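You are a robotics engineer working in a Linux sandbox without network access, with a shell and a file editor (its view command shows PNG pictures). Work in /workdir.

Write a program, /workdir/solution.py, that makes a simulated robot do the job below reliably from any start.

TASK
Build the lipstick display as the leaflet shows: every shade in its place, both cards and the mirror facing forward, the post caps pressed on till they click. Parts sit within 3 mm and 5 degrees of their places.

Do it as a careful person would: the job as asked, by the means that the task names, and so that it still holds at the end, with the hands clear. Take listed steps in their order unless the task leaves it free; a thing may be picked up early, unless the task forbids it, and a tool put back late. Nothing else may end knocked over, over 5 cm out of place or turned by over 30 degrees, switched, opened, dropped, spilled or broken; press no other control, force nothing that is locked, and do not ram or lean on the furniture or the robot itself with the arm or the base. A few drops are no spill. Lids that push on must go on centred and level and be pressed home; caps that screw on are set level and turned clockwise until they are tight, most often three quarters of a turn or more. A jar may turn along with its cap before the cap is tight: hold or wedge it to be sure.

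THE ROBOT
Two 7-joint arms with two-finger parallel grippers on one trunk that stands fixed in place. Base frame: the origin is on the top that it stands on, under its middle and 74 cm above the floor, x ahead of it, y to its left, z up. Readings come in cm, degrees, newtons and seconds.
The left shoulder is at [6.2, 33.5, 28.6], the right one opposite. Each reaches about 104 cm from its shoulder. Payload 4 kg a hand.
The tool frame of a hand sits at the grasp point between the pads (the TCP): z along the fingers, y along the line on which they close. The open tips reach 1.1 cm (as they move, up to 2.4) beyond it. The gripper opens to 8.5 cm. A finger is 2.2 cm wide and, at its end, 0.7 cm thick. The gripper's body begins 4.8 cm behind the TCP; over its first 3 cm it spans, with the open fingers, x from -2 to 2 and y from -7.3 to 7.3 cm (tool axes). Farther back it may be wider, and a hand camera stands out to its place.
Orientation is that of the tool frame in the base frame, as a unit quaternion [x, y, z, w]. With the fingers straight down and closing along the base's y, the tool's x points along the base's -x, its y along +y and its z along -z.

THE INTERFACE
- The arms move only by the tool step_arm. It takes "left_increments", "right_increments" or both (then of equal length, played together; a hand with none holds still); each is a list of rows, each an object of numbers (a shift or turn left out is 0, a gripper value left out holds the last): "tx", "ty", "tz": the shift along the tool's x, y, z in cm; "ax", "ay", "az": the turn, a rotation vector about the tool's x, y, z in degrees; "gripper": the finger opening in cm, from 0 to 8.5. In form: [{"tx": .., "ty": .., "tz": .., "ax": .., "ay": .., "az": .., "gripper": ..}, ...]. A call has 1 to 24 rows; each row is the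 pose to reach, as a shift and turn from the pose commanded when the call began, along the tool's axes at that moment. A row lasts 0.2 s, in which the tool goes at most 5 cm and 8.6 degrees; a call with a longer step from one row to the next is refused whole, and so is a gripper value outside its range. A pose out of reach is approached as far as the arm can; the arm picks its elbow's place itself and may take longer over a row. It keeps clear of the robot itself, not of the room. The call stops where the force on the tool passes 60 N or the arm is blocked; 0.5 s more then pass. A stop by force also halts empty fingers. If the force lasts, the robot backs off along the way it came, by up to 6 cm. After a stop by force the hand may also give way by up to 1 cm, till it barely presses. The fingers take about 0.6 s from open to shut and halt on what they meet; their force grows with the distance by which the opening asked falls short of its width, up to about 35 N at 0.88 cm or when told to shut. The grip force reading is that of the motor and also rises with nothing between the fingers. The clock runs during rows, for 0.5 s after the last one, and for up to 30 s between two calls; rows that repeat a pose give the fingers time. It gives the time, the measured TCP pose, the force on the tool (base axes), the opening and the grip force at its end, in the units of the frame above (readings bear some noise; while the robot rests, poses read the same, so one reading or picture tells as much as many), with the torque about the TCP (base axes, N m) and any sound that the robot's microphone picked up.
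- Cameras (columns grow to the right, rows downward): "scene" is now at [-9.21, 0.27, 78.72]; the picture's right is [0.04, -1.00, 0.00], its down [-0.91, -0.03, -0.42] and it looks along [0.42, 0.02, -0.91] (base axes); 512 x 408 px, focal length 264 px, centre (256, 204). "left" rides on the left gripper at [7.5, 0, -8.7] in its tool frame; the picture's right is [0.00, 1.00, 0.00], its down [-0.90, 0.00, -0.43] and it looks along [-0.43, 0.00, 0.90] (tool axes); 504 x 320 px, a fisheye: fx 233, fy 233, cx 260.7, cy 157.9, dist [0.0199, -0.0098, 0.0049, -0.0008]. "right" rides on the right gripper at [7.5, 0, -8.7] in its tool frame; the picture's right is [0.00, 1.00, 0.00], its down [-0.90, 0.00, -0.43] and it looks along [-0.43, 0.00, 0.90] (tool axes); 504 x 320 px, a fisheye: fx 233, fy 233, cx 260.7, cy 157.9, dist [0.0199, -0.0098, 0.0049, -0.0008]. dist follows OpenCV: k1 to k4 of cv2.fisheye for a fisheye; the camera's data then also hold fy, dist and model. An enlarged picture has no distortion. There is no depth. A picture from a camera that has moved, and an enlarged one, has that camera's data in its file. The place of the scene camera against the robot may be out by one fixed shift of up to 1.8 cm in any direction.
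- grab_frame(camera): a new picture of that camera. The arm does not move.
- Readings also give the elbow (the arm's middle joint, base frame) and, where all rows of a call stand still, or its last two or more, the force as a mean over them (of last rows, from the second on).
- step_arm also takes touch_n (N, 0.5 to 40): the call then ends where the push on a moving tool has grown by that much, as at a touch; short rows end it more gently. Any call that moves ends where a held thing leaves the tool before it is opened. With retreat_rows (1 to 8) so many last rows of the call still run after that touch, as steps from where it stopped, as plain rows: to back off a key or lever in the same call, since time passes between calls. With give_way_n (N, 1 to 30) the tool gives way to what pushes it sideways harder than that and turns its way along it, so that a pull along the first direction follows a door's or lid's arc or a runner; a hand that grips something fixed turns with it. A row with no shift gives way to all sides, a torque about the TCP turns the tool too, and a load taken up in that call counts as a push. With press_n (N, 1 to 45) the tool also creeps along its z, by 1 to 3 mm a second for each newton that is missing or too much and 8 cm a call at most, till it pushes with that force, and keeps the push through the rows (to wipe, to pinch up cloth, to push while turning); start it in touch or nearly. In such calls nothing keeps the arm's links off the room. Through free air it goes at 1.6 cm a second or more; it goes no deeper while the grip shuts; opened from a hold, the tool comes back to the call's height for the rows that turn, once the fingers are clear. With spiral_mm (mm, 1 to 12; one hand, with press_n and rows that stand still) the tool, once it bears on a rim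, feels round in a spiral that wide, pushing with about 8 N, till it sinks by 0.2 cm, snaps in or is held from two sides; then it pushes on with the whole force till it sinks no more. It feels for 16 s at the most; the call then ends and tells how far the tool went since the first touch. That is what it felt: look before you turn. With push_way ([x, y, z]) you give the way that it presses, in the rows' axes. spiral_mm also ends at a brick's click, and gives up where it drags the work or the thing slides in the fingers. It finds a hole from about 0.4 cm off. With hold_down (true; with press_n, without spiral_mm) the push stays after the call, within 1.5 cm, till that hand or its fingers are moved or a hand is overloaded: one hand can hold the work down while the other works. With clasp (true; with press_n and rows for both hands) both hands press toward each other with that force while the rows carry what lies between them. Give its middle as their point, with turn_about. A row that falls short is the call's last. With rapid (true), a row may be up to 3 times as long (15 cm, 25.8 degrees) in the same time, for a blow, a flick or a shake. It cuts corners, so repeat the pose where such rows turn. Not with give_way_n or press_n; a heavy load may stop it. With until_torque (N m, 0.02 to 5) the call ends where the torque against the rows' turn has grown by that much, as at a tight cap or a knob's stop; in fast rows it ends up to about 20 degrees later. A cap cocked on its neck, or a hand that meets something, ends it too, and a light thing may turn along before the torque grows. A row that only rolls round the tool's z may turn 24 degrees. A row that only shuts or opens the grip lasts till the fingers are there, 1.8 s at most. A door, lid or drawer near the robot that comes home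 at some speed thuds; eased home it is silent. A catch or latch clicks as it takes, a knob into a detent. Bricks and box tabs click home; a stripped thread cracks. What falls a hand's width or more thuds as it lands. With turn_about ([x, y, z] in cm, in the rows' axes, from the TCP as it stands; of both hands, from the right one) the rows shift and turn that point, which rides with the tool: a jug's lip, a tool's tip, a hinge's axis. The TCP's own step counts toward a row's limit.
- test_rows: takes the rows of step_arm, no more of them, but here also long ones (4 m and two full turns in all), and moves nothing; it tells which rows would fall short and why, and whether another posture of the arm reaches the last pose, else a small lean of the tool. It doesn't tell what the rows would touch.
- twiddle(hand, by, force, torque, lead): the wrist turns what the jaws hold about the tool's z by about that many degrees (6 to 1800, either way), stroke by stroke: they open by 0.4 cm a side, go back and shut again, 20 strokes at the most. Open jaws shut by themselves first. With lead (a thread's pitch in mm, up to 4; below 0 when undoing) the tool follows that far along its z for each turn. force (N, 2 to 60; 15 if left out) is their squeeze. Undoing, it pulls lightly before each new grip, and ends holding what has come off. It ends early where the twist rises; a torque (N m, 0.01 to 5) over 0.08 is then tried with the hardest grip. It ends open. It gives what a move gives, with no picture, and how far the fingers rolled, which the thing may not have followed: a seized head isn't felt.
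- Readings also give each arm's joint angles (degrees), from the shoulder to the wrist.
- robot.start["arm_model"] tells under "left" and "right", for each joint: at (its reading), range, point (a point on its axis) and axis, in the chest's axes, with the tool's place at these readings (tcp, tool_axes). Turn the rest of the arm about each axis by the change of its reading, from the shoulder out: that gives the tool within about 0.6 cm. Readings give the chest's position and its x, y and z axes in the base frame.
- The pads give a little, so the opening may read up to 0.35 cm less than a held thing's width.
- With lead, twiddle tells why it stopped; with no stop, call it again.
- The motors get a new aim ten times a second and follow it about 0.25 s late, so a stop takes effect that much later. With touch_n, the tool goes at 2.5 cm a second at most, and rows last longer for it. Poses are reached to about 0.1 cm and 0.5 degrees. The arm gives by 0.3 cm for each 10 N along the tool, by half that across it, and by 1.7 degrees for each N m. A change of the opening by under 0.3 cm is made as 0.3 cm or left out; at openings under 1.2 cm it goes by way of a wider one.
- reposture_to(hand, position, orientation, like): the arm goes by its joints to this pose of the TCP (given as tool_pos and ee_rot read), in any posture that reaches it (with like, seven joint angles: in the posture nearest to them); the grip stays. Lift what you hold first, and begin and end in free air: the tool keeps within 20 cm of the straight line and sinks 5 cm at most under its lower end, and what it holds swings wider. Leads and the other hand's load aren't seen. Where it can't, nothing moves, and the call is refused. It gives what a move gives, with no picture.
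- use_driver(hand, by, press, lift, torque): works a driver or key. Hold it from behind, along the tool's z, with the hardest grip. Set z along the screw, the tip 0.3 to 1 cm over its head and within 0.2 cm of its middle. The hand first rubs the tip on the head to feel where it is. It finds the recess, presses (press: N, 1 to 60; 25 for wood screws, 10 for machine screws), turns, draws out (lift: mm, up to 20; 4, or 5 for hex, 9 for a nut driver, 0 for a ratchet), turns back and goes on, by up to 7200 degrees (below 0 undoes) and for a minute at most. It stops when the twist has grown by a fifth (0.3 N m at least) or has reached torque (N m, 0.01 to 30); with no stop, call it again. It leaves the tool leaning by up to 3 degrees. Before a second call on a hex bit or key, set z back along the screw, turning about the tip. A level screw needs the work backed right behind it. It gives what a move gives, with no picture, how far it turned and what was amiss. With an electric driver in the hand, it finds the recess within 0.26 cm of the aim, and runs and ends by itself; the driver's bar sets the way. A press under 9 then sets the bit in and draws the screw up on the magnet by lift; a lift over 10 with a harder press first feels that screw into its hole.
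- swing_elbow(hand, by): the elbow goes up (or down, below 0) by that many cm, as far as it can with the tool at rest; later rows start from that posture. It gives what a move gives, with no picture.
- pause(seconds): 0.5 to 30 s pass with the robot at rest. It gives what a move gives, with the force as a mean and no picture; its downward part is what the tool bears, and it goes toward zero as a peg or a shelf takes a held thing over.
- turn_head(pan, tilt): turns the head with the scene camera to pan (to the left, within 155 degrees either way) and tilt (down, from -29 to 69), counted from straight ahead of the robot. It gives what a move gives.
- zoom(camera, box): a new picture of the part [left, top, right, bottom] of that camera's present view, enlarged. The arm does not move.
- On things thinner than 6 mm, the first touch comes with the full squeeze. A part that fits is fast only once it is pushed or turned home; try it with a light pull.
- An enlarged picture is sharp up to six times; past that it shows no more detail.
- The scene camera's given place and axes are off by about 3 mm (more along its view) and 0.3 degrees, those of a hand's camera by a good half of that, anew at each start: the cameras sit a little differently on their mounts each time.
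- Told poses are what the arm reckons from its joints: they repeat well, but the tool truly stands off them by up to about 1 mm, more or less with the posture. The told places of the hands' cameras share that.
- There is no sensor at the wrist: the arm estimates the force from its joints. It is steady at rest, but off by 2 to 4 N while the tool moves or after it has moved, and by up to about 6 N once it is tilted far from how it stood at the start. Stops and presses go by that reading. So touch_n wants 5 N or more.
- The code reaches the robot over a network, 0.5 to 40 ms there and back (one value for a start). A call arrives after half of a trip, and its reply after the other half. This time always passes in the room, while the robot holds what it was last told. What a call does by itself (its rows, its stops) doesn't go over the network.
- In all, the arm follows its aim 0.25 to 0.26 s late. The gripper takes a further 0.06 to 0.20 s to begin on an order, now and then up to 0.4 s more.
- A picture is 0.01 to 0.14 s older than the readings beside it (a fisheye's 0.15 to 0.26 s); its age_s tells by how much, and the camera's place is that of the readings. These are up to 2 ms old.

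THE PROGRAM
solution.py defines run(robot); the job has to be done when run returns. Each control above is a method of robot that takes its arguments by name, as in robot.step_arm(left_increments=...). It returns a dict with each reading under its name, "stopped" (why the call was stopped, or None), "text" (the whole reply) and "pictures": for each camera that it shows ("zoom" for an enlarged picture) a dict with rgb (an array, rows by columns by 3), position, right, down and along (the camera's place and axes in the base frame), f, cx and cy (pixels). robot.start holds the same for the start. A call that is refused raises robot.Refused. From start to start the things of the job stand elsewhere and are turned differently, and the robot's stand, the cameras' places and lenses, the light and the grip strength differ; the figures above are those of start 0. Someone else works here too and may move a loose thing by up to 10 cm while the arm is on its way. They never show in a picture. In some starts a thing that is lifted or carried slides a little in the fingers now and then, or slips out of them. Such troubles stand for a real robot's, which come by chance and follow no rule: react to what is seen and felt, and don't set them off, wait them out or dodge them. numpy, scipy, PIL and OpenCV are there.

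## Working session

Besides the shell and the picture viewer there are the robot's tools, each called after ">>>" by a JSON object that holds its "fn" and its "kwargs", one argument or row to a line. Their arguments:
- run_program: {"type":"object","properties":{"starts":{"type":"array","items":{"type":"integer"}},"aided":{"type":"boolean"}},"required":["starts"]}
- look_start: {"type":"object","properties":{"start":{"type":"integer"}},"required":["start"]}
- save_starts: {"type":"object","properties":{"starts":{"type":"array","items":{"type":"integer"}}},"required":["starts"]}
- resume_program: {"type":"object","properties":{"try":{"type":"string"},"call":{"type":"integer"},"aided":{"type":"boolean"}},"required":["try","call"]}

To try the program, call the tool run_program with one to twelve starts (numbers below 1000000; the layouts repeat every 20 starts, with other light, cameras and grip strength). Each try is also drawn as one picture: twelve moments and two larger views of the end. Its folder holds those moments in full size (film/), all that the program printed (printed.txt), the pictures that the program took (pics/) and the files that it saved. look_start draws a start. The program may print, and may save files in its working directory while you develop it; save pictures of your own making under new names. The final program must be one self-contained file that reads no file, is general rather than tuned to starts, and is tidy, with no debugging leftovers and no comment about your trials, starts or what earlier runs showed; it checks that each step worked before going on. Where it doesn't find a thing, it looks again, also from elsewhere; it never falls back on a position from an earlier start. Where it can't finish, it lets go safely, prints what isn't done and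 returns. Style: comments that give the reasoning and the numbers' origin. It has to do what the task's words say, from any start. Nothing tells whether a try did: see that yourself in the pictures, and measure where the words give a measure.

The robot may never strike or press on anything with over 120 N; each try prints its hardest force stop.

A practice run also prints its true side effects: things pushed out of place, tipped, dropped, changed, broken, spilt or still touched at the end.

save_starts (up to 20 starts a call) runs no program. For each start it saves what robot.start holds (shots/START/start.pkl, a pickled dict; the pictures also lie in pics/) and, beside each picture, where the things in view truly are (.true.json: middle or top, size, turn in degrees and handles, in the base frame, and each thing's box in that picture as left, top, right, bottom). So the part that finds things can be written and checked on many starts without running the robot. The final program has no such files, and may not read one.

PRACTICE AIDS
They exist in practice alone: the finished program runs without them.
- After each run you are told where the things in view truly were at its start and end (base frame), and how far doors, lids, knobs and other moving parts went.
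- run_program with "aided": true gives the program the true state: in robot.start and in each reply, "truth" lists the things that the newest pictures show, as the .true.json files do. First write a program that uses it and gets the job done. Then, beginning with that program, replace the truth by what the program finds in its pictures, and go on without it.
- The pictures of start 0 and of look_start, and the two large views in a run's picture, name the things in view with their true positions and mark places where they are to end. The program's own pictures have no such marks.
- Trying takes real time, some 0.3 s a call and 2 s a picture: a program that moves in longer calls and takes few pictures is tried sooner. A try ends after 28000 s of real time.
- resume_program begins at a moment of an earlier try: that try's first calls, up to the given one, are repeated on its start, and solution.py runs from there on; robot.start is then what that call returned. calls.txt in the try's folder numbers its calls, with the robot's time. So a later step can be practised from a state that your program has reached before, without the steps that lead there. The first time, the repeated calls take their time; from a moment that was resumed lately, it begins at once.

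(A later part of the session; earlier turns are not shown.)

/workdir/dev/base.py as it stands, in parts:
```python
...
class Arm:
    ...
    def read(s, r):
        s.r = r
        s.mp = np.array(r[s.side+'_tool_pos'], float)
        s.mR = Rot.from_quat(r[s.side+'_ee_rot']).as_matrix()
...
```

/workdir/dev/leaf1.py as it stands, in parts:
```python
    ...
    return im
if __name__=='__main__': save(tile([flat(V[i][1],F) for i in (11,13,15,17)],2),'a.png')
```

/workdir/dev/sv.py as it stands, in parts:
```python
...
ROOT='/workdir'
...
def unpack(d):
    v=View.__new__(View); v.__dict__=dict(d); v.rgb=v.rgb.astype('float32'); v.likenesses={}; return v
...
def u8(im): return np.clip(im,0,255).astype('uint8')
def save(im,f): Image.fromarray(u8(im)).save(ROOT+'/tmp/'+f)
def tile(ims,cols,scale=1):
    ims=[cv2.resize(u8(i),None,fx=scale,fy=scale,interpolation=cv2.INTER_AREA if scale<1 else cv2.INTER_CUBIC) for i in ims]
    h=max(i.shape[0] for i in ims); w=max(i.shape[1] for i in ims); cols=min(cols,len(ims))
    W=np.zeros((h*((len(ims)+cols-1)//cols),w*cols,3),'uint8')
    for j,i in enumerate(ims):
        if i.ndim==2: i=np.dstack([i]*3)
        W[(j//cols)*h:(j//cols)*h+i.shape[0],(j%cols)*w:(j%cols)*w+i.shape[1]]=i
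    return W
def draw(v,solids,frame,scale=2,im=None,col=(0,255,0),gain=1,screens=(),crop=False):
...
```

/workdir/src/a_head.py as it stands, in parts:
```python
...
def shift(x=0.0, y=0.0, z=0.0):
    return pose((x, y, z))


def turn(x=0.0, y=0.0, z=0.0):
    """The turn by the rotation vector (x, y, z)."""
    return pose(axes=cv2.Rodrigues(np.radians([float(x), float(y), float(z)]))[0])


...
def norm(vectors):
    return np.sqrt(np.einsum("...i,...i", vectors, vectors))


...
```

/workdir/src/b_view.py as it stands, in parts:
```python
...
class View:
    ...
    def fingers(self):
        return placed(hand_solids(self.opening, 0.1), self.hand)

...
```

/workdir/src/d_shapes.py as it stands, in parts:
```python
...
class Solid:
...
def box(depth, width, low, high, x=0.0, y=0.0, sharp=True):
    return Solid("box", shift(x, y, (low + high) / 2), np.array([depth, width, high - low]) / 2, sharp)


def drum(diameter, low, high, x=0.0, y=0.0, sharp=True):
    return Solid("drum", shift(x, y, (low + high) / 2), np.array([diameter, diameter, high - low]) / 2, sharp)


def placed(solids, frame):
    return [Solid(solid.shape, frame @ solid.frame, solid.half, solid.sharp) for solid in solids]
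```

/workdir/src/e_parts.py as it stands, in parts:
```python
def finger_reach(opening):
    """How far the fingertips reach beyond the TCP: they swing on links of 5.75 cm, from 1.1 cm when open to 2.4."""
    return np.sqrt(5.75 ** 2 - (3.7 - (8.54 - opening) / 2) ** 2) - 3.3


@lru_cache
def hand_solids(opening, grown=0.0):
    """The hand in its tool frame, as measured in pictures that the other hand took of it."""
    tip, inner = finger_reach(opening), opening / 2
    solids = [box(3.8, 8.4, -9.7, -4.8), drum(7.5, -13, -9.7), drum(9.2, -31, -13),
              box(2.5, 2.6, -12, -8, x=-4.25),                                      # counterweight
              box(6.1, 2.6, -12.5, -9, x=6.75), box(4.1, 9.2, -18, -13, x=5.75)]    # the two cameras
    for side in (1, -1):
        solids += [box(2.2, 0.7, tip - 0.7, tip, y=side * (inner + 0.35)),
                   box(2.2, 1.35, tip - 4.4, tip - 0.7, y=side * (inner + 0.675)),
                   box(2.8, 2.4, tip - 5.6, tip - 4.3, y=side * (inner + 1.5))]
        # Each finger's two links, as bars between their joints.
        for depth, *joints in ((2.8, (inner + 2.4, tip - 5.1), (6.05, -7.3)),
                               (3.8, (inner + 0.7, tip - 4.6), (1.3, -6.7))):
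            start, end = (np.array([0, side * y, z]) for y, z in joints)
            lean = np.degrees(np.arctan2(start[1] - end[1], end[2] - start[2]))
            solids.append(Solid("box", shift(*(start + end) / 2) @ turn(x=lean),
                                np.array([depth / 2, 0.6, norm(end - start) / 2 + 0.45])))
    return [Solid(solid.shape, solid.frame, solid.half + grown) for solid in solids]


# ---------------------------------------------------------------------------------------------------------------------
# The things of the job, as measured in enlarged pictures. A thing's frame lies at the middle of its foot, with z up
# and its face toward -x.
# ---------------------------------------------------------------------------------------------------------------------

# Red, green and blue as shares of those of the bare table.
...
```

```bash
cd /workdir && cut -c1-260 runs/012_start0/log.txt
```

```text
[20 29s]  step l 1 {} pos [27.95 59.89 35.96] F [-1.3  1.   2. ] w 8.51 0.2 | left joints allow a turn about the tool's z of: [30.0, -320.0]
[71 69s]  step l 1 {} pos [ 2.06 56.88 35.92] F [2.1 0.8 0.8] w 8.51 0.0 | left joints allow a turn about the tool's z of: [240.0, -180.0]
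[132 124s]  step r 1 {} pos [32.47 -0.75 31.94] F [-1.3 -0.3  0. ] w 8.51 0.0 | right joints allow a turn about the tool's z of: [310.0, -100.0]
[147 140s]  step r 1 {} pos [32.89 -1.11 32.  ] F [-1.  -1.3 -0.4] w 8.51 0.0 | right joints allow a turn about the tool's z of: [90.0, -360.0]
[161 152s]  step r 1 {} pos [33.37 -0.73 31.89] F [-0.1 -2.1 -0.4] w 8.51 0.1 | right joints allow a turn about the tool's z of: [140.0, -280.0]
[175 165s]  step r 1 {} pos [32.93 -0.32 31.86] F [-1.4 -0.4  1. ] w 8.51 0.2 | right joints allow a turn about the tool's z of: [270.0, -190.0]
[180 168s] CAL right [ 0.13 -0.01  0.05] [-0.11 -0.01  0.17] offset [0. 0. 0.] base [32.88 -1.03  0.  ] yaw 0.0 tilt 0.0
[197 204s]  step l 1 {} pos [32.5  -1.11 31.84] F [2.3 2.  0.7] w 8.51 0.2 | left joints allow a turn about the tool's z of: [50.0, -360.0]
[211 216s]  step l 1 {} pos [32.87 -1.57 31.79] F [-1.7  1.6  1.3] w 8.51 0.1 | left joints allow a turn about the tool's z of: [140.0, -270.0]
[225 228s]  step l 1 {} pos [33.23 -1.15 31.83] F [-0.2  1.6  0.6] w 8.51 0.0 | left joints allow a turn about the tool's z of: [230.0, -180.0]
[239 240s]  step l 1 {} pos [32.88 -0.66 31.78] F [0.4 1.2 1.7] w 8.51 0.1 | left joints allow a turn about the tool's z of: [360.0, -90.0]
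[244 242s] CAL left [ 0.07 -0.02 -0.28] [-0.02 -0.06  0.08] offset [-0.01 -0.02  0.  ] base [32.88 -1.03  0.  ] yaw 0.0 tilt 0.0
[244 242s]  fit#0 find_scene shade strip d [ 0.13 -0.08  0.  ] [ 0.    0.   -0.28] q 0.81
[244 242s]  fit#1 find_loose gloss riser d [0. 0. 0.] [0. 0. 0.] q 0.0
[244 242s]  fit#2 find_loose pink gloss d [-0.01 -0.02  0.  ] [0.   0.   8.12] q 0.69
[244 242s]  fit#3 find_loose orange gloss d [-0.02 -0.07  0.  ] [ 0.    0.   -2.09] q 0.72
[244 242s]  fit#4 find_loose red gloss d [-0.04  0.05  0.  ] [0.  0.  6.1] q 0.68
[244 242s]  fit#5 find_loose purple gloss d [ 0.01 -0.06  0.  ] [0.  0.  3.1] q 0.76
[244 242s]  fit#6 find_loose red lipstick d [-0.08 -0.09  0.  ] [0. 0. 0.] q 0.71
[244 242s]  fit#7 find_loose orange lipstick d [-0.13  0.04  0.  ] [0. 0. 0.] q 0.74
[244 242s]  fit#8 find_loose pink lipstick d [-0.17 -0.08  0.  ] [0. 0. 0.] q 0.71
[244 242s]  fit#9 find_loose purple lipstick d [-0.02 -0.06  0.  ] [0. 0. 0.] q 0.83
[244 242s]  fit#10 find_loose beige lipstick d [-0.01 -0.11  0.  ] [0. 0. 0.] q 0.75
[244 242s]  fit#11 find_loose brown lipstick d [-0.02  0.03  0.  ] [0. 0. 0.] q 0.75
[244 242s]  fit#12 find_loose wand pot d [0. 0. 0.] [0. 0. 0.] q 0.0
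[244 242s]  fit#13 find_loose post cap d [0.58 0.44 0.  ] [0. 0. 0.] q 0.78
[244 242s]  fit#14 find_loose post cap d [ 0.16 -0.1   0.  ] [0. 0. 0.] q 0.52
[244 242s] PLAN post [41.97 40.02  0.5 ] yaw -0.3 tilt 0.0 -> left pick yaw 90 put yaw 90 lean 0 cost 1.9
[247 268s]  step l 1 {} pos [41.93 39.91 31.85] F [-0.3 -0.9  1. ] w 3.95 0.1 | left joints allow a turn about the tool's z of: [70.0, -340.0]
[252 271s]  fit#15 take post d [0. 0. 0.] [0. 0. 0.] q 0.0
[254 274s]  step l 7 {'touch_n': 8} pos [42.03 39.9  15.8 ] F [0.5 1.6 1.5] w 3.95 0.2 | left joints allow a turn about the tool's z of: [150.0, -350.0]
[256 276s]  step l 1 {} pos [42.03 39.94 15.78] F [-0.2  1.4  1.3] w 1.99 34.9 | left joints allow a turn about the tool's z of: [150.0, -350.0]
[258 277s]  fit#16 in_hand post d [0. 0. 0.] [ 0.  0. -0.] q 0.0
[258 277s]  fit#17 in_hand post d [0. 0. 0.] [ 0.  0. -0.] q 0.0
[261 280s]  fit#18 in_hand post d [0. 0. 0.] [-0.  0.  0.] q 0.0
[261 280s]  fit#19 in_hand post d [0. 0. 0.] [-0.  0.  0.] q 0.0
[268 287s]  fit#20 in_hand post d [0. 0. 0.] [-0.  0. -0.] q 0.0
[268 287s]  fit#21 in_hand post d [0. 0. 0.] [-0.  0. -0.] q 0.0
[269 287s]  fit#22 insert post d [0. 0. 0.] [0. 0. 0.] q 0.0
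[271 290s]  step l 8 {'touch_n': 6} pos [39.14 10.46 18.77] F [-2.2  1.3  0.6] w 1.99 34.9 | left joints allow a turn about the tool's z of: [190.0, -300.0]
[272 295s]  step l 24 {'touch_n': 6} pos [39.17 10.43 16.1 ] F [-1.1  2.3  1.1] w 1.99 34.6 | left joints allow a turn about the tool's z of: [190.0, -300.0] / stopped in row 21 (left hand): the force on the tool changed by as much as was asked; the commanded 
[273 296s] PRINT post foot at [ 6.22 11.52  0.8 ] rim 3.8
[274 296s]  fit#23 in_hand post d [0. 0. 0.] [0. 0. 0.] q 0.0
[274 296s]  fit#24 in_hand post d [0. 0. 0.] [0. 0. 0.] q 0.0
[275 297s]  step l 1 {} pos [39.12 10.43 16.1 ] F [-1.2  1.9  2.3] w 2.63 0.0 | left joints allow a turn about the tool's z of: [190.0, -300.0]
[278 300s]  fit#25 let_go post d [0. 0. 0.] [-0. -0.  0.] q 0.0
[278 300s] PLAN post [41.94 34.02  0.5 ] yaw -0.3 tilt 0.0 -> left pick yaw -90 put yaw 90 lean 0 cost 2.1
[281 307s]  step l 1 {} pos [41.99 33.94 23.08] F [ 0.4  0.8 -0.7] w 4.03 0.0 | left joints allow a turn about the tool's z of: [260.0, -160.0]
[286 309s]  fit#26 take post d [0. 0. 0.] [0. 0. 0.] q 0.0
[288 312s]  step l 7 {'touch_n': 8} pos [41.98 34.   15.7 ] F [-2.7  1.9  0.3] w 4.03 0.0 | left joints allow a turn about the tool's z of: [340.0, -160.0]
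[290 314s]  step l 1 {} pos [41.96 33.93 15.87] F [-2.8  0.9  1.4] w 1.99 35.0 | left joints allow a turn about the tool's z of: [340.0, -160.0]
[292 316s]  fit#27 in_hand post d [0. 0. 0.] [ 0.  0. -0.] q 0.0
[292 316s]  fit#28 in_hand post d [0. 0. 0.] [ 0.  0. -0.] q 0.0
[295 318s]  fit#29 in_hand post d [0. 0. 0.] [-0. -0.  0.] q 0.0
[295 318s]  fit#30 in_hand post d [0. 0. 0.] [-0. -0.  0.] q 0.0
[302 329s]  fit#31 in_hand post d [0. 0. 0.] [ 0. -0. -0.] q 0.0
[302 329s]  fit#32 in_hand post d [0. 0. 0.] [ 0. -0. -0.] q 0.0
[303 329s]  fit#33 insert post d [0. 0. 0.] [0. 0. 0.] q 0.0
[305 332s]  step l 8 {'touch_n': 6} pos [ 39.15 -12.57  18.78] F [-0.2  1.4  1. ] w 1.99 34.5 | left joints allow a turn about the tool's z of: [170.0, -240.0]
[306 337s]  step l 24 {'touch_n': 6} pos [ 39.1  -12.54  16.19] F [-0.2 -0.3  0.5] w 1.99 34.9 | left joints allow a turn about the tool's z of: [170.0, -240.0] / stopped in row 23 (left hand): the force on the tool changed by as much as was asked; the command
[307 338s] PRINT post foot at [  6.24 -11.54   0.82] rim 3.8
[308 338s]  fit#34 in_hand post d [0. 0. 0.] [-0. -0.  0.] q 0.0
[308 338s]  fit#35 in_hand post d [0. 0. 0.] [-0. -0.  0.] q 0.0
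[309 339s]  step l 1 {} pos [ 38.99 -12.57  16.16] F [-1.4  0.3  0.6] w 2.63 0.0 | left joints allow a turn about the tool's z of: [170.0, -240.0]
[312 342s]  fit#36 let_go post d [0. 0. 0.] [-0. -0.  0.] q 0.0
[312 342s] PLAN header card [46.23 31.5   0.5 ] yaw -0.3 tilt 0.0 -> left pick yaw -90 put yaw -90 lean 0 cost 2.3
[319 352s]  fit#37 take header card d [0. 0. 0.] [0. 0. 0.] q 0.0
[321 355s]  step l 7 {'touch_n': 8} pos [46.32 35.94  7.26] F [-1.1  1.2 -0.2] w 2.32 0.1 | left joints allow a turn about the tool's z of: [320.0, -150.0]
[323 357s]  step l 1 {} pos [46.31 35.95  7.24] F [-0.8  1.7  0.6] w 0.28 29.4 | left joints allow a turn about the tool's z of: [320.0, -150.0]
[325 358s]  fit#38 in_hand header card d [0. 0. 0.] [-0.  0.  0.] q 0.0
[325 358s]  fit#39 in_hand header card d [0. 0. 0.] [-0.  0.  0.] q 0.0
[328 361s]  fit#40 in_hand header card d [0. 0. 0.] [ 0. -0.  0.] q 0.0
[328 361s]  fit#41 in_hand header card d [0. 0. 0.] [ 0. -0.  0.] q 0.0
[335 368s]  fit#42 in_hand header card d [0. 0. 0.] [ 0. -0.  0.] q 0.0
[335 368s]  fit#43 in_hand header card d [0. 0. 0.] [ 0. -0.  0.] q 0.0
[336 368s]  fit#44 insert header card d [0. 0. 0.] [0. 0. 0.] q 0.0
[338 371s]  step l 8 {'touch_n': 6} pos [39.15  3.36 23.15] F [-0.2  0.9 -0.8] w 0.28 29.5 | left joints allow a turn about the tool's z of: [360.0, -100.0]
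[339 376s]  step l 24 {'touch_n': 6} pos [39.16  3.36 19.61] F [0.4 2.5 2. ] w 0.28 29.5 | left joints allow a turn about the tool's z of: [360.0, -100.0]
[340 381s]  step l 24 {'touch_n': 6} pos [39.2   3.4  16.33] F [0.2 1.8 3.8] w 0.28 29.7 | left joints allow a turn about the tool's z of: [360.0, -100.0]
[341 383s]  step l 7 {'touch_n': 6} pos [39.22  3.41 16.33] F [ 1.   1.  -0.2] w 0.28 29.5 | left joints allow a turn about the tool's z of: [360.0, -100.0] / stopped in row 3 (left hand): the force on the tool changed by as much as was asked; the commanded po
[342 384s] PRINT header card foot at [ 6.28 -0.03  9.61] rim 16.79
[343 384s]  fit#45 in_hand header card d [0. 0. 0.] [ 0. -0.  0.] q 0.0
[343 384s]  fit#46 in_hand header card d [0. 0. 0.] [ 0. -0.  0.] q 0.0
[344 385s]  step l 1 {} pos [39.21  3.41 16.33] F [ 1.   1.3 -0.3] w 1.29 0.0 | left joints allow a turn about the tool's z of: [360.0, -100.0]
[347 388s]  fit#47 let_go header card d [0. 0. 0.] [-0. -0. -0.] q 0.0
[347 388s] PLAN post cap [58.58 27.84  0.  ] yaw -0.0 tilt 0.0 -> left pick yaw 180 put yaw 90 lean 0 cost 3.0
[354 395s]  fit#48 take post cap d [0. 0. 0.] [0. 0. 0.] q 0.0
[356 399s]  step l 8 {'touch_n': 8} pos [58.59 27.74  2.44] F [ 0.1  1.2 -0.6] w 4.4 0.2 | left joints allow a turn about the tool's z of: [220.0, -220.0]
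[358 401s]  step l 1 {} pos [58.57 27.78  2.62] F [-1.2  0.6 -0.2] w 2.41 34.6 | left joints allow a turn about the tool's z of: [230.0, -210.0]
[360 402s]  fit#49 in_hand post cap d [0. 0. 0.] [-0.  0. -0.] q 0.0
[360 402s]  fit#50 in_hand post cap d [0. 0. 0.] [-0.  0. -0.] q 0.0
[363 405s]  fit#51 in_hand post cap d [0. 0. 0.] [ 0.  0. -0.] q 0.0
[363 405s]  fit#52 in_hand post cap d [0. 0. 0.] [ 0.  0. -0.] q 0.0
[370 413s]  fit#53 in_hand post cap d [0. 0. 0.] [-0. -0.  0.] q 0.0
[370 413s]  fit#54 in_hand post cap d [0. 0. 0.] [-0. -0.  0.] q 0.0
[371 413s]  fit#55 insert post cap d [0. 0. 0.] [0. 0. 0.] q 0.0
[373 416s]  step l 8 {'touch_n': 6} pos [39.16 10.42 19.81] F [-0.8  0.6 -0.3] w 2.41 34.3 | left joints allow a turn about the tool's z of: [190.0, -300.0]
[374 418s]  step l 13 {'touch_n': 6} pos [39.24 10.43 19.55] F [-1.   0.8  3.1] w 2.41 35.1 | left joints allow a turn about the tool's z of: [190.0, -300.0] / stopped in row 4 (left hand): the force on the tool changed by as much as was asked; the commanded p
[375 418s] PRINT post cap foot at [ 6.31 11.48 16.92] rim 17.58
[376 418s]  fit#56 in_hand post cap d [0. 0. 0.] [ 0. -0.  0.] q 0.0
[376 418s]  fit#57 in_hand post cap d [0. 0. 0.] [ 0. -0.  0.] q 0.0
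[377 421s]  step l 12 {'press_n': 45} pos [39.38 10.17 15.68] F [-2.4  1.4 31.4] w 2.24 33.7 | left joints allow a turn about the tool's z of: [180.0, -300.0] / heard: snap
[378 421s]  fit#58 in_hand post cap d [0. 0. 0.] [-0. -0.  0.] q 0.0
[378 421s]  fit#59 in_hand post cap d [0. 0. 0.] [-0. -0.  0.] q 0.0
[379 423s]  step l 1 {} pos [39.36 10.19 15.68] F [ 0.8  0.  -1.1] w 3.0 0.1 | left joints allow a turn about the tool's z of: [190.0, -300.0]
[382 426s]  fit#60 let_go post cap d [0. 0. 0.] [-0.  0.  0.] q 0.0
[382 426s] PLAN post cap [20.36  2.7   0.  ] yaw -0.0 tilt 0.0 -> right pick yaw -150 put yaw -90 lean 0 cost 2.7
[385 434s]  step l 1 {} pos [ 1.97 56.78 35.96] F [ 0.2  1.8 -1.1] w 8.51 0.1 | left joints allow a turn about the tool's z of: [240.0, -180.0]
[397 450s]  fit#61 take post cap d [0.22 0.21 0.  ] [0. 0. 0.] q 0.72
[399 453s]  step r 8 {'touch_n': 8} pos [20.71  2.97  2.63] F [ 0.4 -0.1 -1.1] w 4.45 0.1 | right joints allow a turn about the tool's z of: [190.0, -280.0]
[401 456s]  step r 1 {} pos [20.66  2.95  2.64] F [-1.2 -0.2  0.3] w 2.35 35.1 | right joints allow a turn about the tool's z of: [190.0, -280.0]
[403 457s]  fit#62 in_hand post cap d [-0.03 -0.01  0.  ] [ 0. -0. -0.] q 0.69
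[403 457s]  fit#63 in_hand post cap d [ 0.01 -0.02 -0.06] [-0.45 -0.35  0.  ] q 0.72
[406 460s]  fit#64 in_hand post cap d [-0.03 -0.01 -0.  ] [-0. -0. -0.] q 0.68
[406 460s]  fit#65 in_hand post cap d [-0.1   0.02  0.22] [ 0.64 -1.18  0.  ] q 0.7
[413 468s]  fit#66 in_hand post cap d [-0.03 -0.    0.  ] [ 0. -0.  0.] q 0.68
[413 468s]  fit#67 in_hand post cap d [ 0.32  0.04 -0.18] [-0.22  1.27  0.  ] q 0.45
[414 468s]  fit#68 insert post cap d [-0.02  0.01  0.  ] [0. 0. 0.] q 0.74
[416 471s]  step r 8 {'touch_n': 6} pos [ 39.19 -12.44  19.9 ] F [0.1 0.5 0.1] w 2.35 34.7 | right joints allow a turn about the tool's z of: [300.0, -190.0]
[417 473s]  step r 13 {'touch_n': 6} pos [ 39.22 -12.43  19.52] F [-1.7  0.2  0.6] w 2.35 35.0 | right joints allow a turn about the tool's z of: [300.0, -190.0] / stopped in row 7 (right hand): the force on the tool changed by as much as was asked; the comman
[418 474s] PRINT post cap foot at [  6.13 -11.43  16.85] rim 17.61
[419 474s]  fit#69 in_hand post cap d [-0.03 -0.    0.  ] [ 0.  0. -0.] q 0.64
[419 474s]  fit#70 in_hand post cap d [ 0.04 -0.03 -0.09] [-0.69 -0.41 -0.  ] q 0.68
[420 477s]  step r 12 {'press_n': 45} pos [ 39.36 -12.24  15.96] F [-6.4 -2.9 32.6] w 2.21 33.9 | right joints allow a turn about the tool's z of: [300.0, -180.0] / heard: snap
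[421 477s]  fit#71 in_hand post cap d [ 0.16 -0.14  0.  ] [ 0.  0. -0.] q 0.42
[421 477s]  fit#72 in_hand post cap d [ 0.37 -0.15  0.31] [0.49 0.13 0.  ] q 0.48
[422 479s]  step r 1 {} pos [ 39.32 -12.24  15.99] F [-2.1 -2.3 -1.2] w 3.0 0.1 | right joints allow a turn about the tool's z of: [300.0, -180.0]
[425 482s]  fit#73 let_go post cap d [ 0.53 -0.18 -1.05] [ 0. -0. -0.] q 0.91
[425 482s] PLAN gloss riser [26.4 32.8  0. ] yaw 25.0 tilt 0.0 -> right pick yaw -65 put yaw -90 lean 10 cost 6.5
[432 490s]  fit#74 take gloss riser d [-0.16  0.24  0.  ] [0.  0.  3.3] q 0.86
[434 493s]  step r 7 {'touch_n': 8} pos [26.39 32.84  4.94] F [-1.2 -0.1  0. ] w 5.99 0.0 | right joints allow a turn about the tool's z of: [250.0, -150.0]
[436 496s]  step r 1 {} pos [26.35 32.77  4.88] F [-0.2  1.3 -0.6] w 4.0 34.3 | right joints allow a turn about the tool's z of: [250.0, -150.0]
[438 497s]  fit#75 in_hand gloss riser d [-0.01 -0.02  0.  ] [-0. -0.  0.] q 0.83
[438 497s]  fit#76 in_hand gloss riser d [-0.01 -0.03  0.02] [-0.53 -0.4   0.  ] q 0.84
[441 499s]  fit#77 in_hand gloss riser d [-0.   -0.02  0.  ] [ 0. -0.  0.] q 0.84
[441 499s]  fit#78 in_hand gloss riser d [ 0.   -0.02  0.01] [ 0.03 -0.17 -0.  ] q 0.84
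[448 508s]  fit#79 in_hand gloss riser d [-0.   -0.03  0.  ] [ 0.  0. -0.] q 0.88
[448 508s]  fit#80 in_hand gloss riser d [-0.   -0.05  0.01] [-0.76 -0.08  0.  ] q 0.88
[450 513s]  step r 12 {'touch_n': 6} pos [33.28 -1.19  6.94] F [-0.4 -1.4 -1.3] w 4.0 34.8 | right joints allow a turn about the tool's z of: [290.0, -200.0]
[451 514s]  step r 1 {} pos [33.26 -1.25  6.91] F [-0.4 -2.5 -1.1] w 4.65 0.9 | right joints allow a turn about the tool's z of: [290.0, -200.0]
[454 517s]  fit#81 build post cap d [-0.07  0.03  0.03] [ 0.  0. -0.] q 0.93
[454 517s] PLAN pink gloss [ 36.78 -38.82   0.  ] yaw -6.9 tilt 0.0 -> right pick yaw 173 put yaw -180 lean 0 cost 1.6
[461 524s]  fit#82 take pink gloss d [0.03 0.   0.  ] [0.   0.   2.15] q 0.71
[463 528s]  step r 7 {'touch_n': 8} pos [ 36.9  -38.8    8.12] F [-2.7 -2.2  1.1] w 3.81 0.0 | right joints allow a turn about the tool's z of: [260.0, -240.0]
[465 530s]  step r 1 {} pos [ 36.88 -38.78   8.13] F [-1.9 -2.5  0.4] w 1.93 34.9 | right joints allow a turn about the tool's z of: [260.0, -240.0]
[467 530s]  fit#83 in_hand pink gloss d [-0.06 -0.05  0.  ] [-0.  0.  0.] q 0.76
[467 530s]  fit#84 in_hand pink gloss d [-0.04 -0.06  0.01] [-0.19 -0.38 -0.  ] q 0.81
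[470 533s]  fit#85 in_hand pink gloss d [-0.06 -0.04  0.  ] [ 0.  0. -0.] q 0.68
[470 533s]  fit#86 in_hand pink gloss d [-0.17 -0.04  0.18] [-0.14  0.1  -0.  ] q 0.77
[477 542s]  fit#87 in_hand pink gloss d [-0.06 -0.04  0.  ] [-0.  0.  0.] q 0.76
[477 542s]  fit#88 in_hand pink gloss d [-0.19 -0.1   0.18] [-0.57  0.35 -0.  ] q 0.76
[478 542s]  fit#89 insert pink gloss d [ 0.03 -0.02  0.  ] [0. 0. 0.] q 0.82
[480 545s]  step r 8 {'touch_n': 6} pos [33.88  5.15 13.07] F [ 0.7 -2.  -0.2] w 1.88 35.0 | right joints allow a turn about the tool's z of: [180.0, -280.0]
[481 548s]  step r 24 {'touch_n': 6} pos [33.9   5.16 11.51] F [-2.5  0.1  0. ] w 1.88 34.6 | right joints allow a turn about the tool's z of: [180.0, -280.0] / stopped in row 13 (right hand): the force on the tool changed by as much as was asked; the commande
[482 549s] PRINT pink gloss foot at [0.93 6.1  3.37] rim 5.23
[483 549s]  fit#90 in_hand pink gloss d [-0.04 -0.05  0.  ] [0. 0. 0.] q 0.45
[483 549s]  fit#91 in_hand pink gloss d [ 0.1  -0.06 -0.15] [-0.18 -1.45  0.  ] q 0.47
[484 550s]  step r 1 {} pos [33.86  5.12 11.5 ] F [-2.3  0.8 -0.3] w 2.41 0.2 | right joints allow a turn about the tool's z of: [180.0, -280.0]
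[487 553s]  fit#92 let_go pink gloss d [0.05 0.   0.08] [ 0.   -0.   -0.19] q 0.79
[487 553s] PLAN orange gloss [ 41.6  -37.27   0.  ] yaw 12.9 tilt 0.0 -> right pick yaw -167 put yaw -180 lean 0 cost 2.5
[494 561s]  fit#93 take orange gloss d [0.05 0.   0.  ] [ 0.    0.   -1.59] q 0.7
[496 564s]  step r 7 {'touch_n': 8} pos [ 41.67 -37.28   8.18] F [-1.  -0.8  0.5] w 3.75 0.0 | right joints allow a turn about the tool's z of: [260.0, -230.0]
[498 566s]  step r 1 {} pos [ 41.8  -37.15   8.13] F [-1.6 -0.9 -0.7] w 1.88 34.2 | right joints allow a turn about the tool's z of: [260.0, -220.0]
[500 566s]  fit#94 in_hand orange gloss d [-0.05 -0.06  0.  ] [-0. -0. -0.] q 0.64
[500 566s]  fit#95 in_hand orange gloss d [-0.06 -0.11  0.03] [-0.65 -0.44 -0.  ] q 0.81
[503 569s]  fit#96 in_hand orange gloss d [-0.05 -0.09  0.  ] [-0. -0. -0.] q 0.58
[503 569s]  fit#97 in_hand orange gloss d [-0.13 -0.1   0.13] [-0.59 -1.59  0.  ] q 0.75
[510 577s]  fit#98 in_hand orange gloss d [-0.06 -0.1   0.  ] [-0.  0.  0.] q 0.7
[510 577s]  fit#99 in_hand orange gloss d [-0.09 -0.1   0.06] [-0.56 -0.05  0.  ] q 0.77
[511 577s]  fit#100 insert orange gloss d [0.03 0.   0.  ] [0. 0. 0.] q 0.89
[513 580s]  step r 9 {'touch_n': 6} pos [34.02  1.07 12.97] F [-1.6 -0.7 -1.2] w 1.88 34.6 | right joints allow a turn about the tool's z of: [180.0, -280.0]
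[514 584s]  step r 24 {'touch_n': 6} pos [33.95  1.07 11.52] F [-1.4 -1.2  0.1] w 1.88 35.3 | right joints allow a turn about the tool's z of: [180.0, -280.0] / stopped in row 13 (right hand): the force on the tool changed by as much as was asked; the commande
[515 585s] PRINT orange gloss foot at [0.96 2.01 3.42] rim 5.23
[516 585s]  fit#101 in_hand orange gloss d [-0.05 -0.1   0.  ] [-0. -0. -0.] q 0.4
[516 585s]  fit#102 in_hand orange gloss d [-0.02 -0.11 -0.01] [-0.47 -2.41 -0.  ] q 0.45
[517 586s]  step r 1 {} pos [33.98  1.1  11.53] F [-1.7 -0.8 -0.7] w 2.41 0.1 | right joints allow a turn about the tool's z of: [180.0, -280.0]
[520 588s]  fit#103 let_go orange gloss d [ 0.    0.04 -0.03] [ 0.   -0.   -0.61] q 0.78
[520 588s] PLAN red gloss [ 36.55 -23.76   0.  ] yaw 21.1 tilt 0.0 -> right pick yaw -159 put yaw -180 lean 0 cost 2.7
[527 595s]  fit#104 take red gloss d [-0.01 -0.03  0.  ] [0.   0.   5.85] q 0.73
[529 598s]  step r 7 {'touch_n': 8} pos [ 36.67 -23.8    8.24] F [ 1.1 -0.5 -1.1] w 3.75 0.0 | right joints allow a turn about the tool's z of: [260.0, -240.0]
[531 600s]  step r 1 {} pos [ 36.56 -23.79   8.11] F [ 1.2 -0.6 -0.9] w 1.93 35.0 | right joints allow a turn about the tool's z of: [260.0, -240.0]
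[533 601s]  fit#105 in_hand red gloss d [-0.05 -0.02  0.  ] [0. 0. 0.] q 0.76
[533 601s]  fit#106 in_hand red gloss d [-0.05 -0.03  0.01] [-0.05 -0.42 -0.  ] q 0.8
[536 604s]  fit#107 in_hand red gloss d [-0.05 -0.05  0.  ] [ 0.  0. -0.] q 0.64
[536 604s]  fit#108 in_hand red gloss d [-0.07 -0.02  0.04] [ 0.3  -0.27  0.  ] q 0.71
[543 611s]  fit#109 in_hand red gloss d [-0.06 -0.02  0.  ] [-0.  0.  0.] q 0.76
[543 611s]  fit#110 in_hand red gloss d [-0.12 -0.    0.1 ] [ 0.51  0.08 -0.  ] q 0.73
[544 611s]  fit#111 insert red gloss d [0.03 0.01 0.  ] [0. 0. 0.] q 0.92
[546 614s]  step r 8 {'touch_n': 6} pos [33.78 -2.98 12.93] F [-0.2  0.4  0.3] w 1.88 34.9 | right joints allow a turn about the tool's z of: [190.0, -290.0]
[547 617s]  step r 24 {'touch_n': 6} pos [33.79 -2.96 11.46] F [-0.4 -0.6  1.3] w 1.88 34.5 | right joints allow a turn about the tool's z of: [190.0, -280.0] / stopped in row 14 (right hand): the force on the tool changed by as much as was asked; the commande
[548 618s] PRINT red gloss foot at [ 0.91 -1.94  3.33] rim 5.23
[549 618s]  fit#112 in_hand red gloss d [ 0.01 -0.08  0.  ] [ 0. -0.  0.] q 0.36
[549 618s]  fit#113 in_hand red gloss d [ 0.17 -0.03 -0.24] [-0.04 -0.27 -0.  ] q 0.42
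[550 620s]  step r 1 {} pos [33.78 -2.96 11.47] F [-1.  -0.6  0.5] w 2.41 0.0 | right joints allow a turn about the tool's z of: [190.0, -280.0]
[553 622s]  fit#114 let_go red gloss d [-0.01 -0.06  0.15] [-0.   -0.   -0.67] q 0.81
[553 622s] PLAN purple gloss [ 34.63 -31.85   0.  ] yaw 18.1 tilt 0.0 -> right pick yaw -162 put yaw -180 lean 0 cost 2.9
[560 629s]  fit#115 take purple gloss d [-0.02  0.01  0.  ] [ 0.    0.   -0.59] q 0.69
[562 633s]  step r 8 {'touch_n': 8} pos [ 34.66 -31.83   8.11] F [-1.1  0.4  0.5] w 3.75 0.1 | right joints allow a turn about the tool's z of: [270.0, -240.0]
[564 634s]  step r 1 {} pos [ 34.78 -31.82   8.09] F [-0.8 -1.3  0.6] w 1.93 35.0 | right joints allow a turn about the tool's z of: [270.0, -240.0]
[566 636s]  fit#116 in_hand purple gloss d [-0.   -0.02  0.  ] [ 0. -0. -0.] q 0.74
[566 636s]  fit#117 in_hand purple gloss d [ 0.03 -0.01 -0.03] [ 0.12 -0.29 -0.  ] q 0.77
[569 638s]  fit#118 in_hand purple gloss d [0.06 0.01 0.  ] [ 0.  0. -0.] q 0.59
[569 638s]  fit#119 in_hand purple gloss d [-0.04 -0.    0.17] [ 0.13 -1.42 -0.  ] q 0.76
[576 646s]  fit#120 in_hand purple gloss d [ 0.07 -0.02  0.  ] [-0.  0. -0.] q 0.72
[576 646s]  fit#121 in_hand purple gloss d [-0.11  0.02  0.24] [ 0.42 -0.    0.  ] q 0.74
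[577 646s]  fit#122 insert purple gloss d [-0.03  0.01  0.  ] [0. 0. 0.] q 0.85
[579 650s]  step r 8 {'touch_n': 6} pos [33.96 -6.94 12.92] F [-1.1 -0.6 -0.3] w 1.88 34.5 | right joints allow a turn about the tool's z of: [200.0, -290.0]
[580 653s]  step r 24 {'touch_n': 6} pos [34.02 -6.98 11.6 ] F [-1.4 -1.2  0. ] w 1.88 34.6 | right joints allow a turn about the tool's z of: [200.0, -280.0] / stopped in row 12 (right hand): the force on the tool changed by as much as was asked; the commande
[581 654s] PRINT purple gloss foot at [ 0.98 -5.96  3.52] rim 5.23
[582 654s]  fit#123 in_hand purple gloss d [ 0.09 -0.02  0.  ] [ 0. -0. -0.] q 0.41
[582 654s]  fit#124 in_hand purple gloss d [ 0.26 -0.01 -0.23] [-0.18  3.57  0.  ] q 0.44
[583 655s]  step r 1 {} pos [34.01 -6.98 11.6 ] F [-1.4 -1.1  0.5] w 2.35 0.1 | right joints allow a turn about the tool's z of: [200.0, -280.0]
[586 658s]  fit#125 let_go purple gloss d [ 0.06 -0.04 -0.01] [-0.    0.   -0.27] q 0.82
[586 658s] PLAN shade strip [37.63 31.55  0.5 ] yaw -0.3 tilt 0.0 -> left pick yaw -90 put yaw -90 lean 0 cost 2.5
[600 677s]  fit#126 take shade strip d [0. 0. 0.] [0. 0. 0.] q 0.0
[602 680s]  step l 7 {'touch_n': 8} pos [37.72 36.02  5.35] F [ 0.5 -1.1  0.9] w 2.27 0.1 | left joints allow a turn about the tool's z of: [340.0, -160.0]
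[604 682s]  step l 1 {} pos [37.73 36.02  5.36] F [1.2 0.4 0.2] w 0.28 30.4 | left joints allow a turn about the tool's z of: [340.0, -160.0]
[606 683s]  fit#127 in_hand shade strip d [0. 0. 0.] [-0.  0. -0.] q 0.0
[606 683s]  fit#128 in_hand shade strip d [0. 0. 0.] [-0.  0. -0.] q 0.0
[609 686s]  fit#129 in_hand shade strip d [0. 0. 0.] [ 0. -0.  0.] q 0.0
[609 686s]  fit#130 in_hand shade strip d [0. 0. 0.] [ 0. -0.  0.] q 0.0
[616 695s]  fit#131 in_hand shade strip d [0. 0. 0.] [-0.  0.  0.] q 0.0
[616 695s]  fit#132 in_hand shade strip d [0. 0. 0.] [-0.  0.  0.] q 0.0
[617 695s]  fit#133 insert shade strip d [0. 0. 0.] [0. 0. 0.] q 0.0
[619 698s]  step l 9 {'touch_n': 6} pos [25.65  3.43  6.99] F [0.4 2.1 0.7] w 0.28 29.9 | left joints allow a turn about the tool's z of: [360.0, -90.0]
[620 701s]  step l 14 {'touch_n': 6} pos [25.61  3.38  5.67] F [-0.1  1.8  3. ] w 0.28 29.3 | left joints allow a turn about the tool's z of: [360.0, -100.0] / stopped in row 12 (left hand): the force on the tool changed by as much as was asked; the commanded 
[621 702s] PRINT shade strip foot at [-7.32 -0.03  0.84] rim 2.6
[622 702s]  fit#134 in_hand shade strip d [0. 0. 0.] [-0.  0.  0.] q 0.0
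[622 702s]  fit#135 in_hand shade strip d [0. 0. 0.] [-0.  0.  0.] q 0.0
[623 703s]  step l 1 {} pos [25.61  3.38  5.67] F [-0.6  1.8  1.3] w 1.29 0.0 | left joints allow a turn about the tool's z of: [360.0, -100.0]
[626 706s]  fit#136 let_go shade strip d [0. 0. 0.] [0. 0. 0.] q 0.0
[626 706s] PLAN mirror [41.89 24.52  0.5 ] yaw -0.3 tilt 0.0 -> left pick yaw 90 put yaw 90 lean 0 cost 3.2
[629 713s]  step l 1 {} pos [41.92 24.43 21.32] F [-0.6  1.8  2.4] w 2.8 0.0 | left joints allow a turn about the tool's z of: [170.0, -260.0]
[634 716s]  fit#137 take mirror d [0. 0. 0.] [0. 0. 0.] q 0.0
[636 719s]  step l 7 {'touch_n': 8} pos [41.93 24.42 12.9 ] F [ 0.3  0.5 -0.2] w 2.8 0.1 | left joints allow a turn about the tool's z of: [170.0, -320.0]
[638 721s]  step l 1 {} pos [41.91 24.56 12.81] F [-0.8 -0.5  1.2] w 0.81 34.4 | left joints allow a turn about the tool's z of: [170.0, -320.0]
[640 722s]  fit#138 in_hand mirror d [0. 0. 0.] [-0. -0.  0.] q 0.0
[640 722s]  fit#139 in_hand mirror d [0. 0. 0.] [-0. -0.  0.] q 0.0
[643 724s]  fit#140 in_hand mirror d [0. 0. 0.] [-0.  0. -0.] q 0.0
[643 724s]  fit#141 in_hand mirror d [0. 0. 0.] [-0.  0. -0.] q 0.0
[650 733s]  fit#142 in_hand mirror d [0. 0. 0.] [ 0. -0. -0.] q 0.0
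[650 733s]  fit#143 in_hand mirror d [0. 0. 0.] [ 0. -0. -0.] q 0.0
[651 733s]  fit#144 insert mirror d [0. 0. 0.] [0. 0. 0.] q 0.0
[653 736s]  step l 8 {'touch_n': 6} pos [ 32.91 -13.8   14.48] F [0.1 1.3 1.3] w 0.81 34.8 | left joints allow a turn about the tool's z of: [190.0, -250.0]
[654 739s]  step l 20 {'touch_n': 6} pos [ 32.85 -13.79  13.12] F [-0.6  1.   2.4] w 0.81 34.3 | left joints allow a turn about the tool's z of: [190.0, -250.0] / stopped in row 13 (left hand): the force on the tool changed by as much as was asked; the command
[655 740s] PRINT mirror foot at [ -0.   -12.76   0.81] rim 2.6
[656 740s]  fit#145 in_hand mirror d [0. 0. 0.] [-0.  0.  0.] q 0.0
[656 740s]  fit#146 in_hand mirror d [0. 0. 0.] [-0.  0.  0.] q 0.0
[657 741s]  step l 1 {} pos [ 32.83 -13.8   13.14] F [-1.   0.2  1.8] w 1.37 0.1 | left joints allow a turn about the tool's z of: [190.0, -250.0]
[660 744s]  fit#147 let_go mirror d [0. 0. 0.] [ 0. -0.  0.] q 0.0
[660 744s] PLAN wand pot [20.4 48.2  0. ] yaw -0.0 tilt 0.0 -> left pick yaw -135 put yaw -60 lean 10 cost 2.3
[668 755s]  fit#148 take wand pot d [0. 0. 0.] [0. 0. 0.] q 0.0
[670 758s]  step l 7 {'touch_n': 8} pos [20.68 48.37  5.21] F [-0.1  0.3  1.4] w 5.6 0.1 | left joints allow a turn about the tool's z of: [280.0, -280.0]
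[672 760s]  step l 1 {} pos [20.61 48.32  5.19] F [-2.   0.   2.8] w 3.61 34.9 | left joints allow a turn about the tool's z of: [280.0, -280.0]
[674 761s]  fit#149 in_hand wand pot d [0. 0. 0.] [ 0. -0.  0.] q 0.0
[674 761s]  fit#150 in_hand wand pot d [0. 0. 0.] [ 0. -0.  0.] q 0.0
[677 764s]  fit#151 in_hand wand pot d [0. 0. 0.] [-0.  0. -0.] q 0.0
[677 764s]  fit#152 in_hand wand pot d [0. 0. 0.] [-0.  0. -0.] q 0.0
[684 771s]  fit#153 in_hand wand pot d [0. 0. 0.] [-0. -0. -0.] q 0.0
[684 771s]  fit#154 in_hand wand pot d [0. 0. 0.] [-0. -0. -0.] q 0.0
[685 771s]  fit#155 insert wand pot d [0. 0. 0.] [0. 0. 0.] q 0.0
[687 774s]  step l 8 {'touch_n': 6} pos [32.8  11.95  7.8 ] F [-0.4  1.7  1.4] w 3.61 34.5 | left joints allow a turn about the tool's z of: [360.0, -90.0] / stopped in row 8 (left hand): the force on the tool changed by as much as was asked; the commanded pos
[688 788s]  step l 4 {'press_n': 8, 'spiral_mm': 4} pos [32.52 12.46  5.99] F [0.8 0.9 1.3] w 3.61 34.6 | left joints allow a turn about the tool's z of: [360.0, -90.0] / the left tool went since the first touch: [-0.26, 0.5, -1.79] / stopped in row 4 (left ha
[689 789s] PRINT wand pot foot at [-0.26 13.3   0.77] rim 2.6
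[690 789s]  fit#156 in_hand wand pot d [0. 0. 0.] [-0. -0.  0.] q 0.0
[690 789s]  fit#157 in_hand wand pot d [0. 0. 0.] [-0. -0.  0.] q 0.0
[691 790s]  step l 1 {} pos [32.54 12.45  5.99] F [0.9 0.2 0.8] w 4.23 0.1 | left joints allow a turn about the tool's z of: [360.0, -90.0]
[694 793s]  fit#158 let_go wand pot d [0. 0. 0.] [ 0.  0. -0.] q 0.0
[694 793s] PLAN red lipstick [  7.92 -17.89   0.  ] yaw -0.0 tilt 0.0 -> left pick yaw -135 put yaw 135 lean 0 cost 2.1
[697 798s] PRINT Not done: the left arm falls short
[697 798s] cpu 40
```

View /workdir/runs/012_start0/film.png

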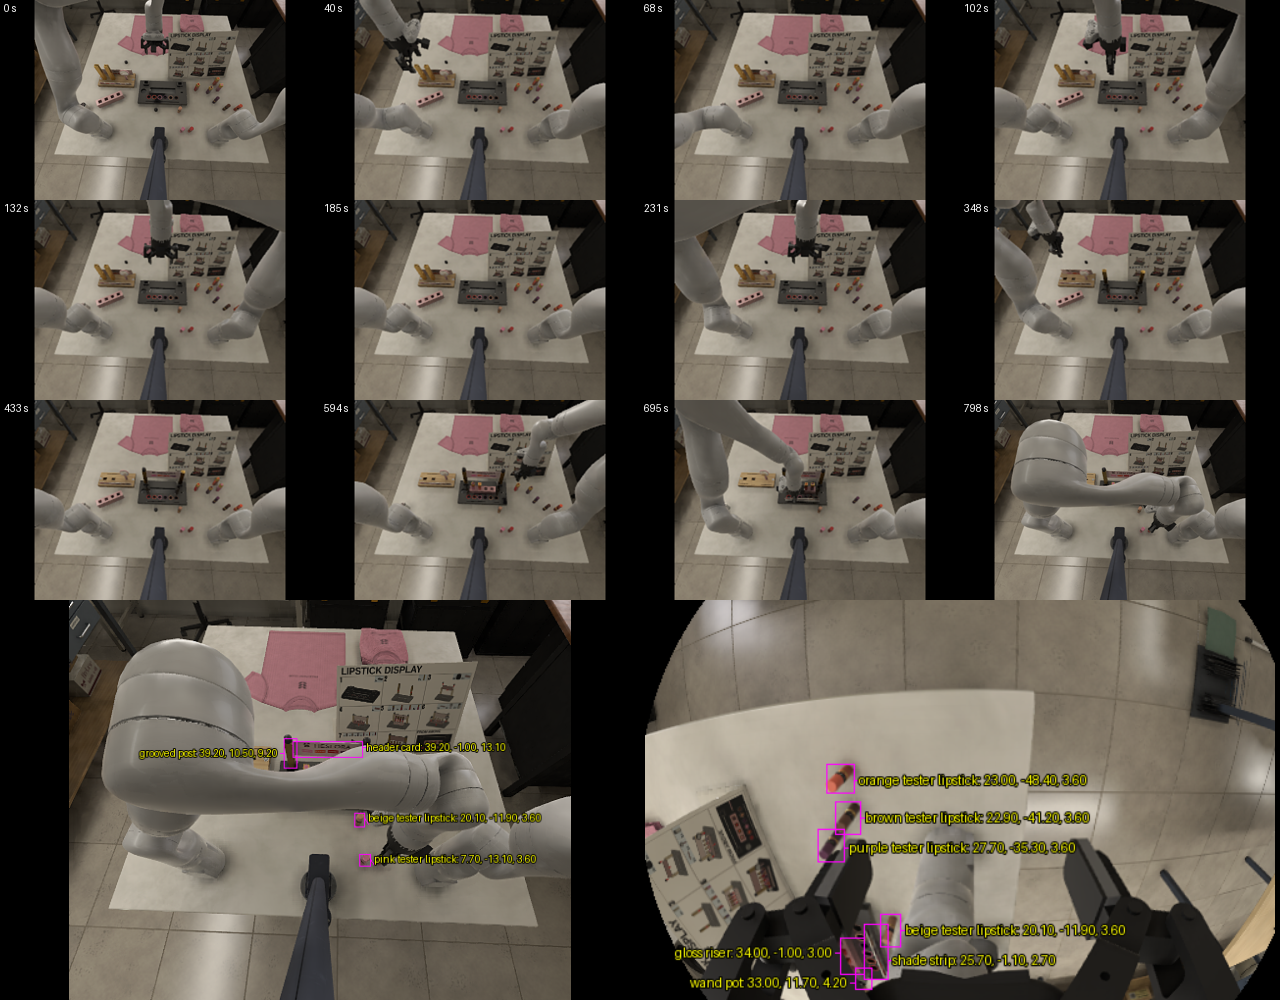

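```bash
cd /workdir && cat > dev/vf.py <<'E'
# view fits:  python vf.py run_dir cols scale i j k ...
from sv import *
def load(run):
    F=pickle.load(open(glob.glob(f'{ROOT}/runs/{run}*/fits.pkl')[0],'rb'))
    for f in F:
        f['solids']=[Solid(*s) for s in f['solids']]; f['screens']=[Solid(*s) for s in f['screens']]; f['views']=[unpack(v) for v in f['views']]
    return F
def show(f,i,size=420,k=0,frame=None,plain=False):
    v=f['views'][k]; s=size/max(v.rgb.shape[:2])
    im=draw(v,f['solids'],f['result'] if frame is None else frame,s,screens=f['screens']) if not plain else cv2.resize(u8(255*(v.rgb/255)**.75),None,fx=s,fy=s,interpolation=cv2.INTER_CUBIC)
    cv2.putText(im,f"{i} {f['who']} {f['name']} {f['q']:.2f}",(3,12),0,.42,(255,255,0),1,cv2.LINE_AA); return im
if __name__=='__main__':
    F=load(sys.argv[1]); ids=sys.argv[4:]
    save(tile([show(F[int(i.rstrip('p'))],i,int(sys.argv[3]),plain=i.endswith('p')) for i in ids],int(sys.argv[2])),'a.png')
E
python3 - <<'E'
p='src/b_view.py'; s=open(p).read()
s=s.replace("return placed(hand_solids(self.opening, 0.1), self.hand)","return placed(finger_solids(self.opening, 0.1), self.hand)")
open(p,'w').write(s)
p='src/e_parts.py'; s=open(p).read()
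old=s[s.index("@lru_cache\ndef hand_solids"):s.index("# -----",s.index("def hand_solids"))]
new='''@lru_cache
def finger_solids(opening, grown=0.0):
    """The fingers and the body between them in the tool frame, as measured in pictures that the other hand took."""
    tip, inner = finger_reach(opening), opening / 2
    solids = [box(3.8, 8.4, -9.7, -4.8)]
    for side in (1, -1):
        solids += [box(2.2, 0.7, tip - 0.7, tip, y=side * (inner + 0.35)),
                   box(2.2, 1.35, tip - 4.4, tip - 0.7, y=side * (inner + 0.675)),
                   box(2.8, 2.4, tip - 5.6, tip - 4.3, y=side * (inner + 1.5))]
        # Each finger's two links, as bars between their joints.
        for depth, *joints in ((2.8, (inner + 2.4, tip - 5.1), (6.05, -7.3)),
                               (3.8, (inner + 0.7, tip - 4.6), (1.3, -6.7))):
            start, end = (np.array([0, side * y, z]) for y, z in joints)
            lean = np.degrees(np.arctan2(start[1] - end[1], end[2] - start[2]))
            solids.append(Solid("box", shift(*(start + end) / 2) @ turn(x=lean),
                                np.array([depth / 2, 0.6, norm(end - start) / 2 + 0.45])))
    return [Solid(solid.shape, solid.frame, solid.half + grown) for solid in solids]


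def hand_solids(opening):
    """The fingers, the wrist, a counterweight and the two cameras."""
    return finger_solids(opening) + [drum(7.5, -13, -9.7), drum(9.2, -31, -13), box(2.5, 2.6, -12, -8, x=-4.25),
                                     box(6.1, 2.6, -12.5, -9, x=6.75), box(4.1, 9.2, -18, -13, x=5.75)]


'''
s=s.replace(old,new); open(p,'w').write(s)
E
cd dev; python3 vf.py 012 4 360 48p 50 54 55p 57p 59p 60p 61 63 70 72p 73
```

```text
(no output)
```

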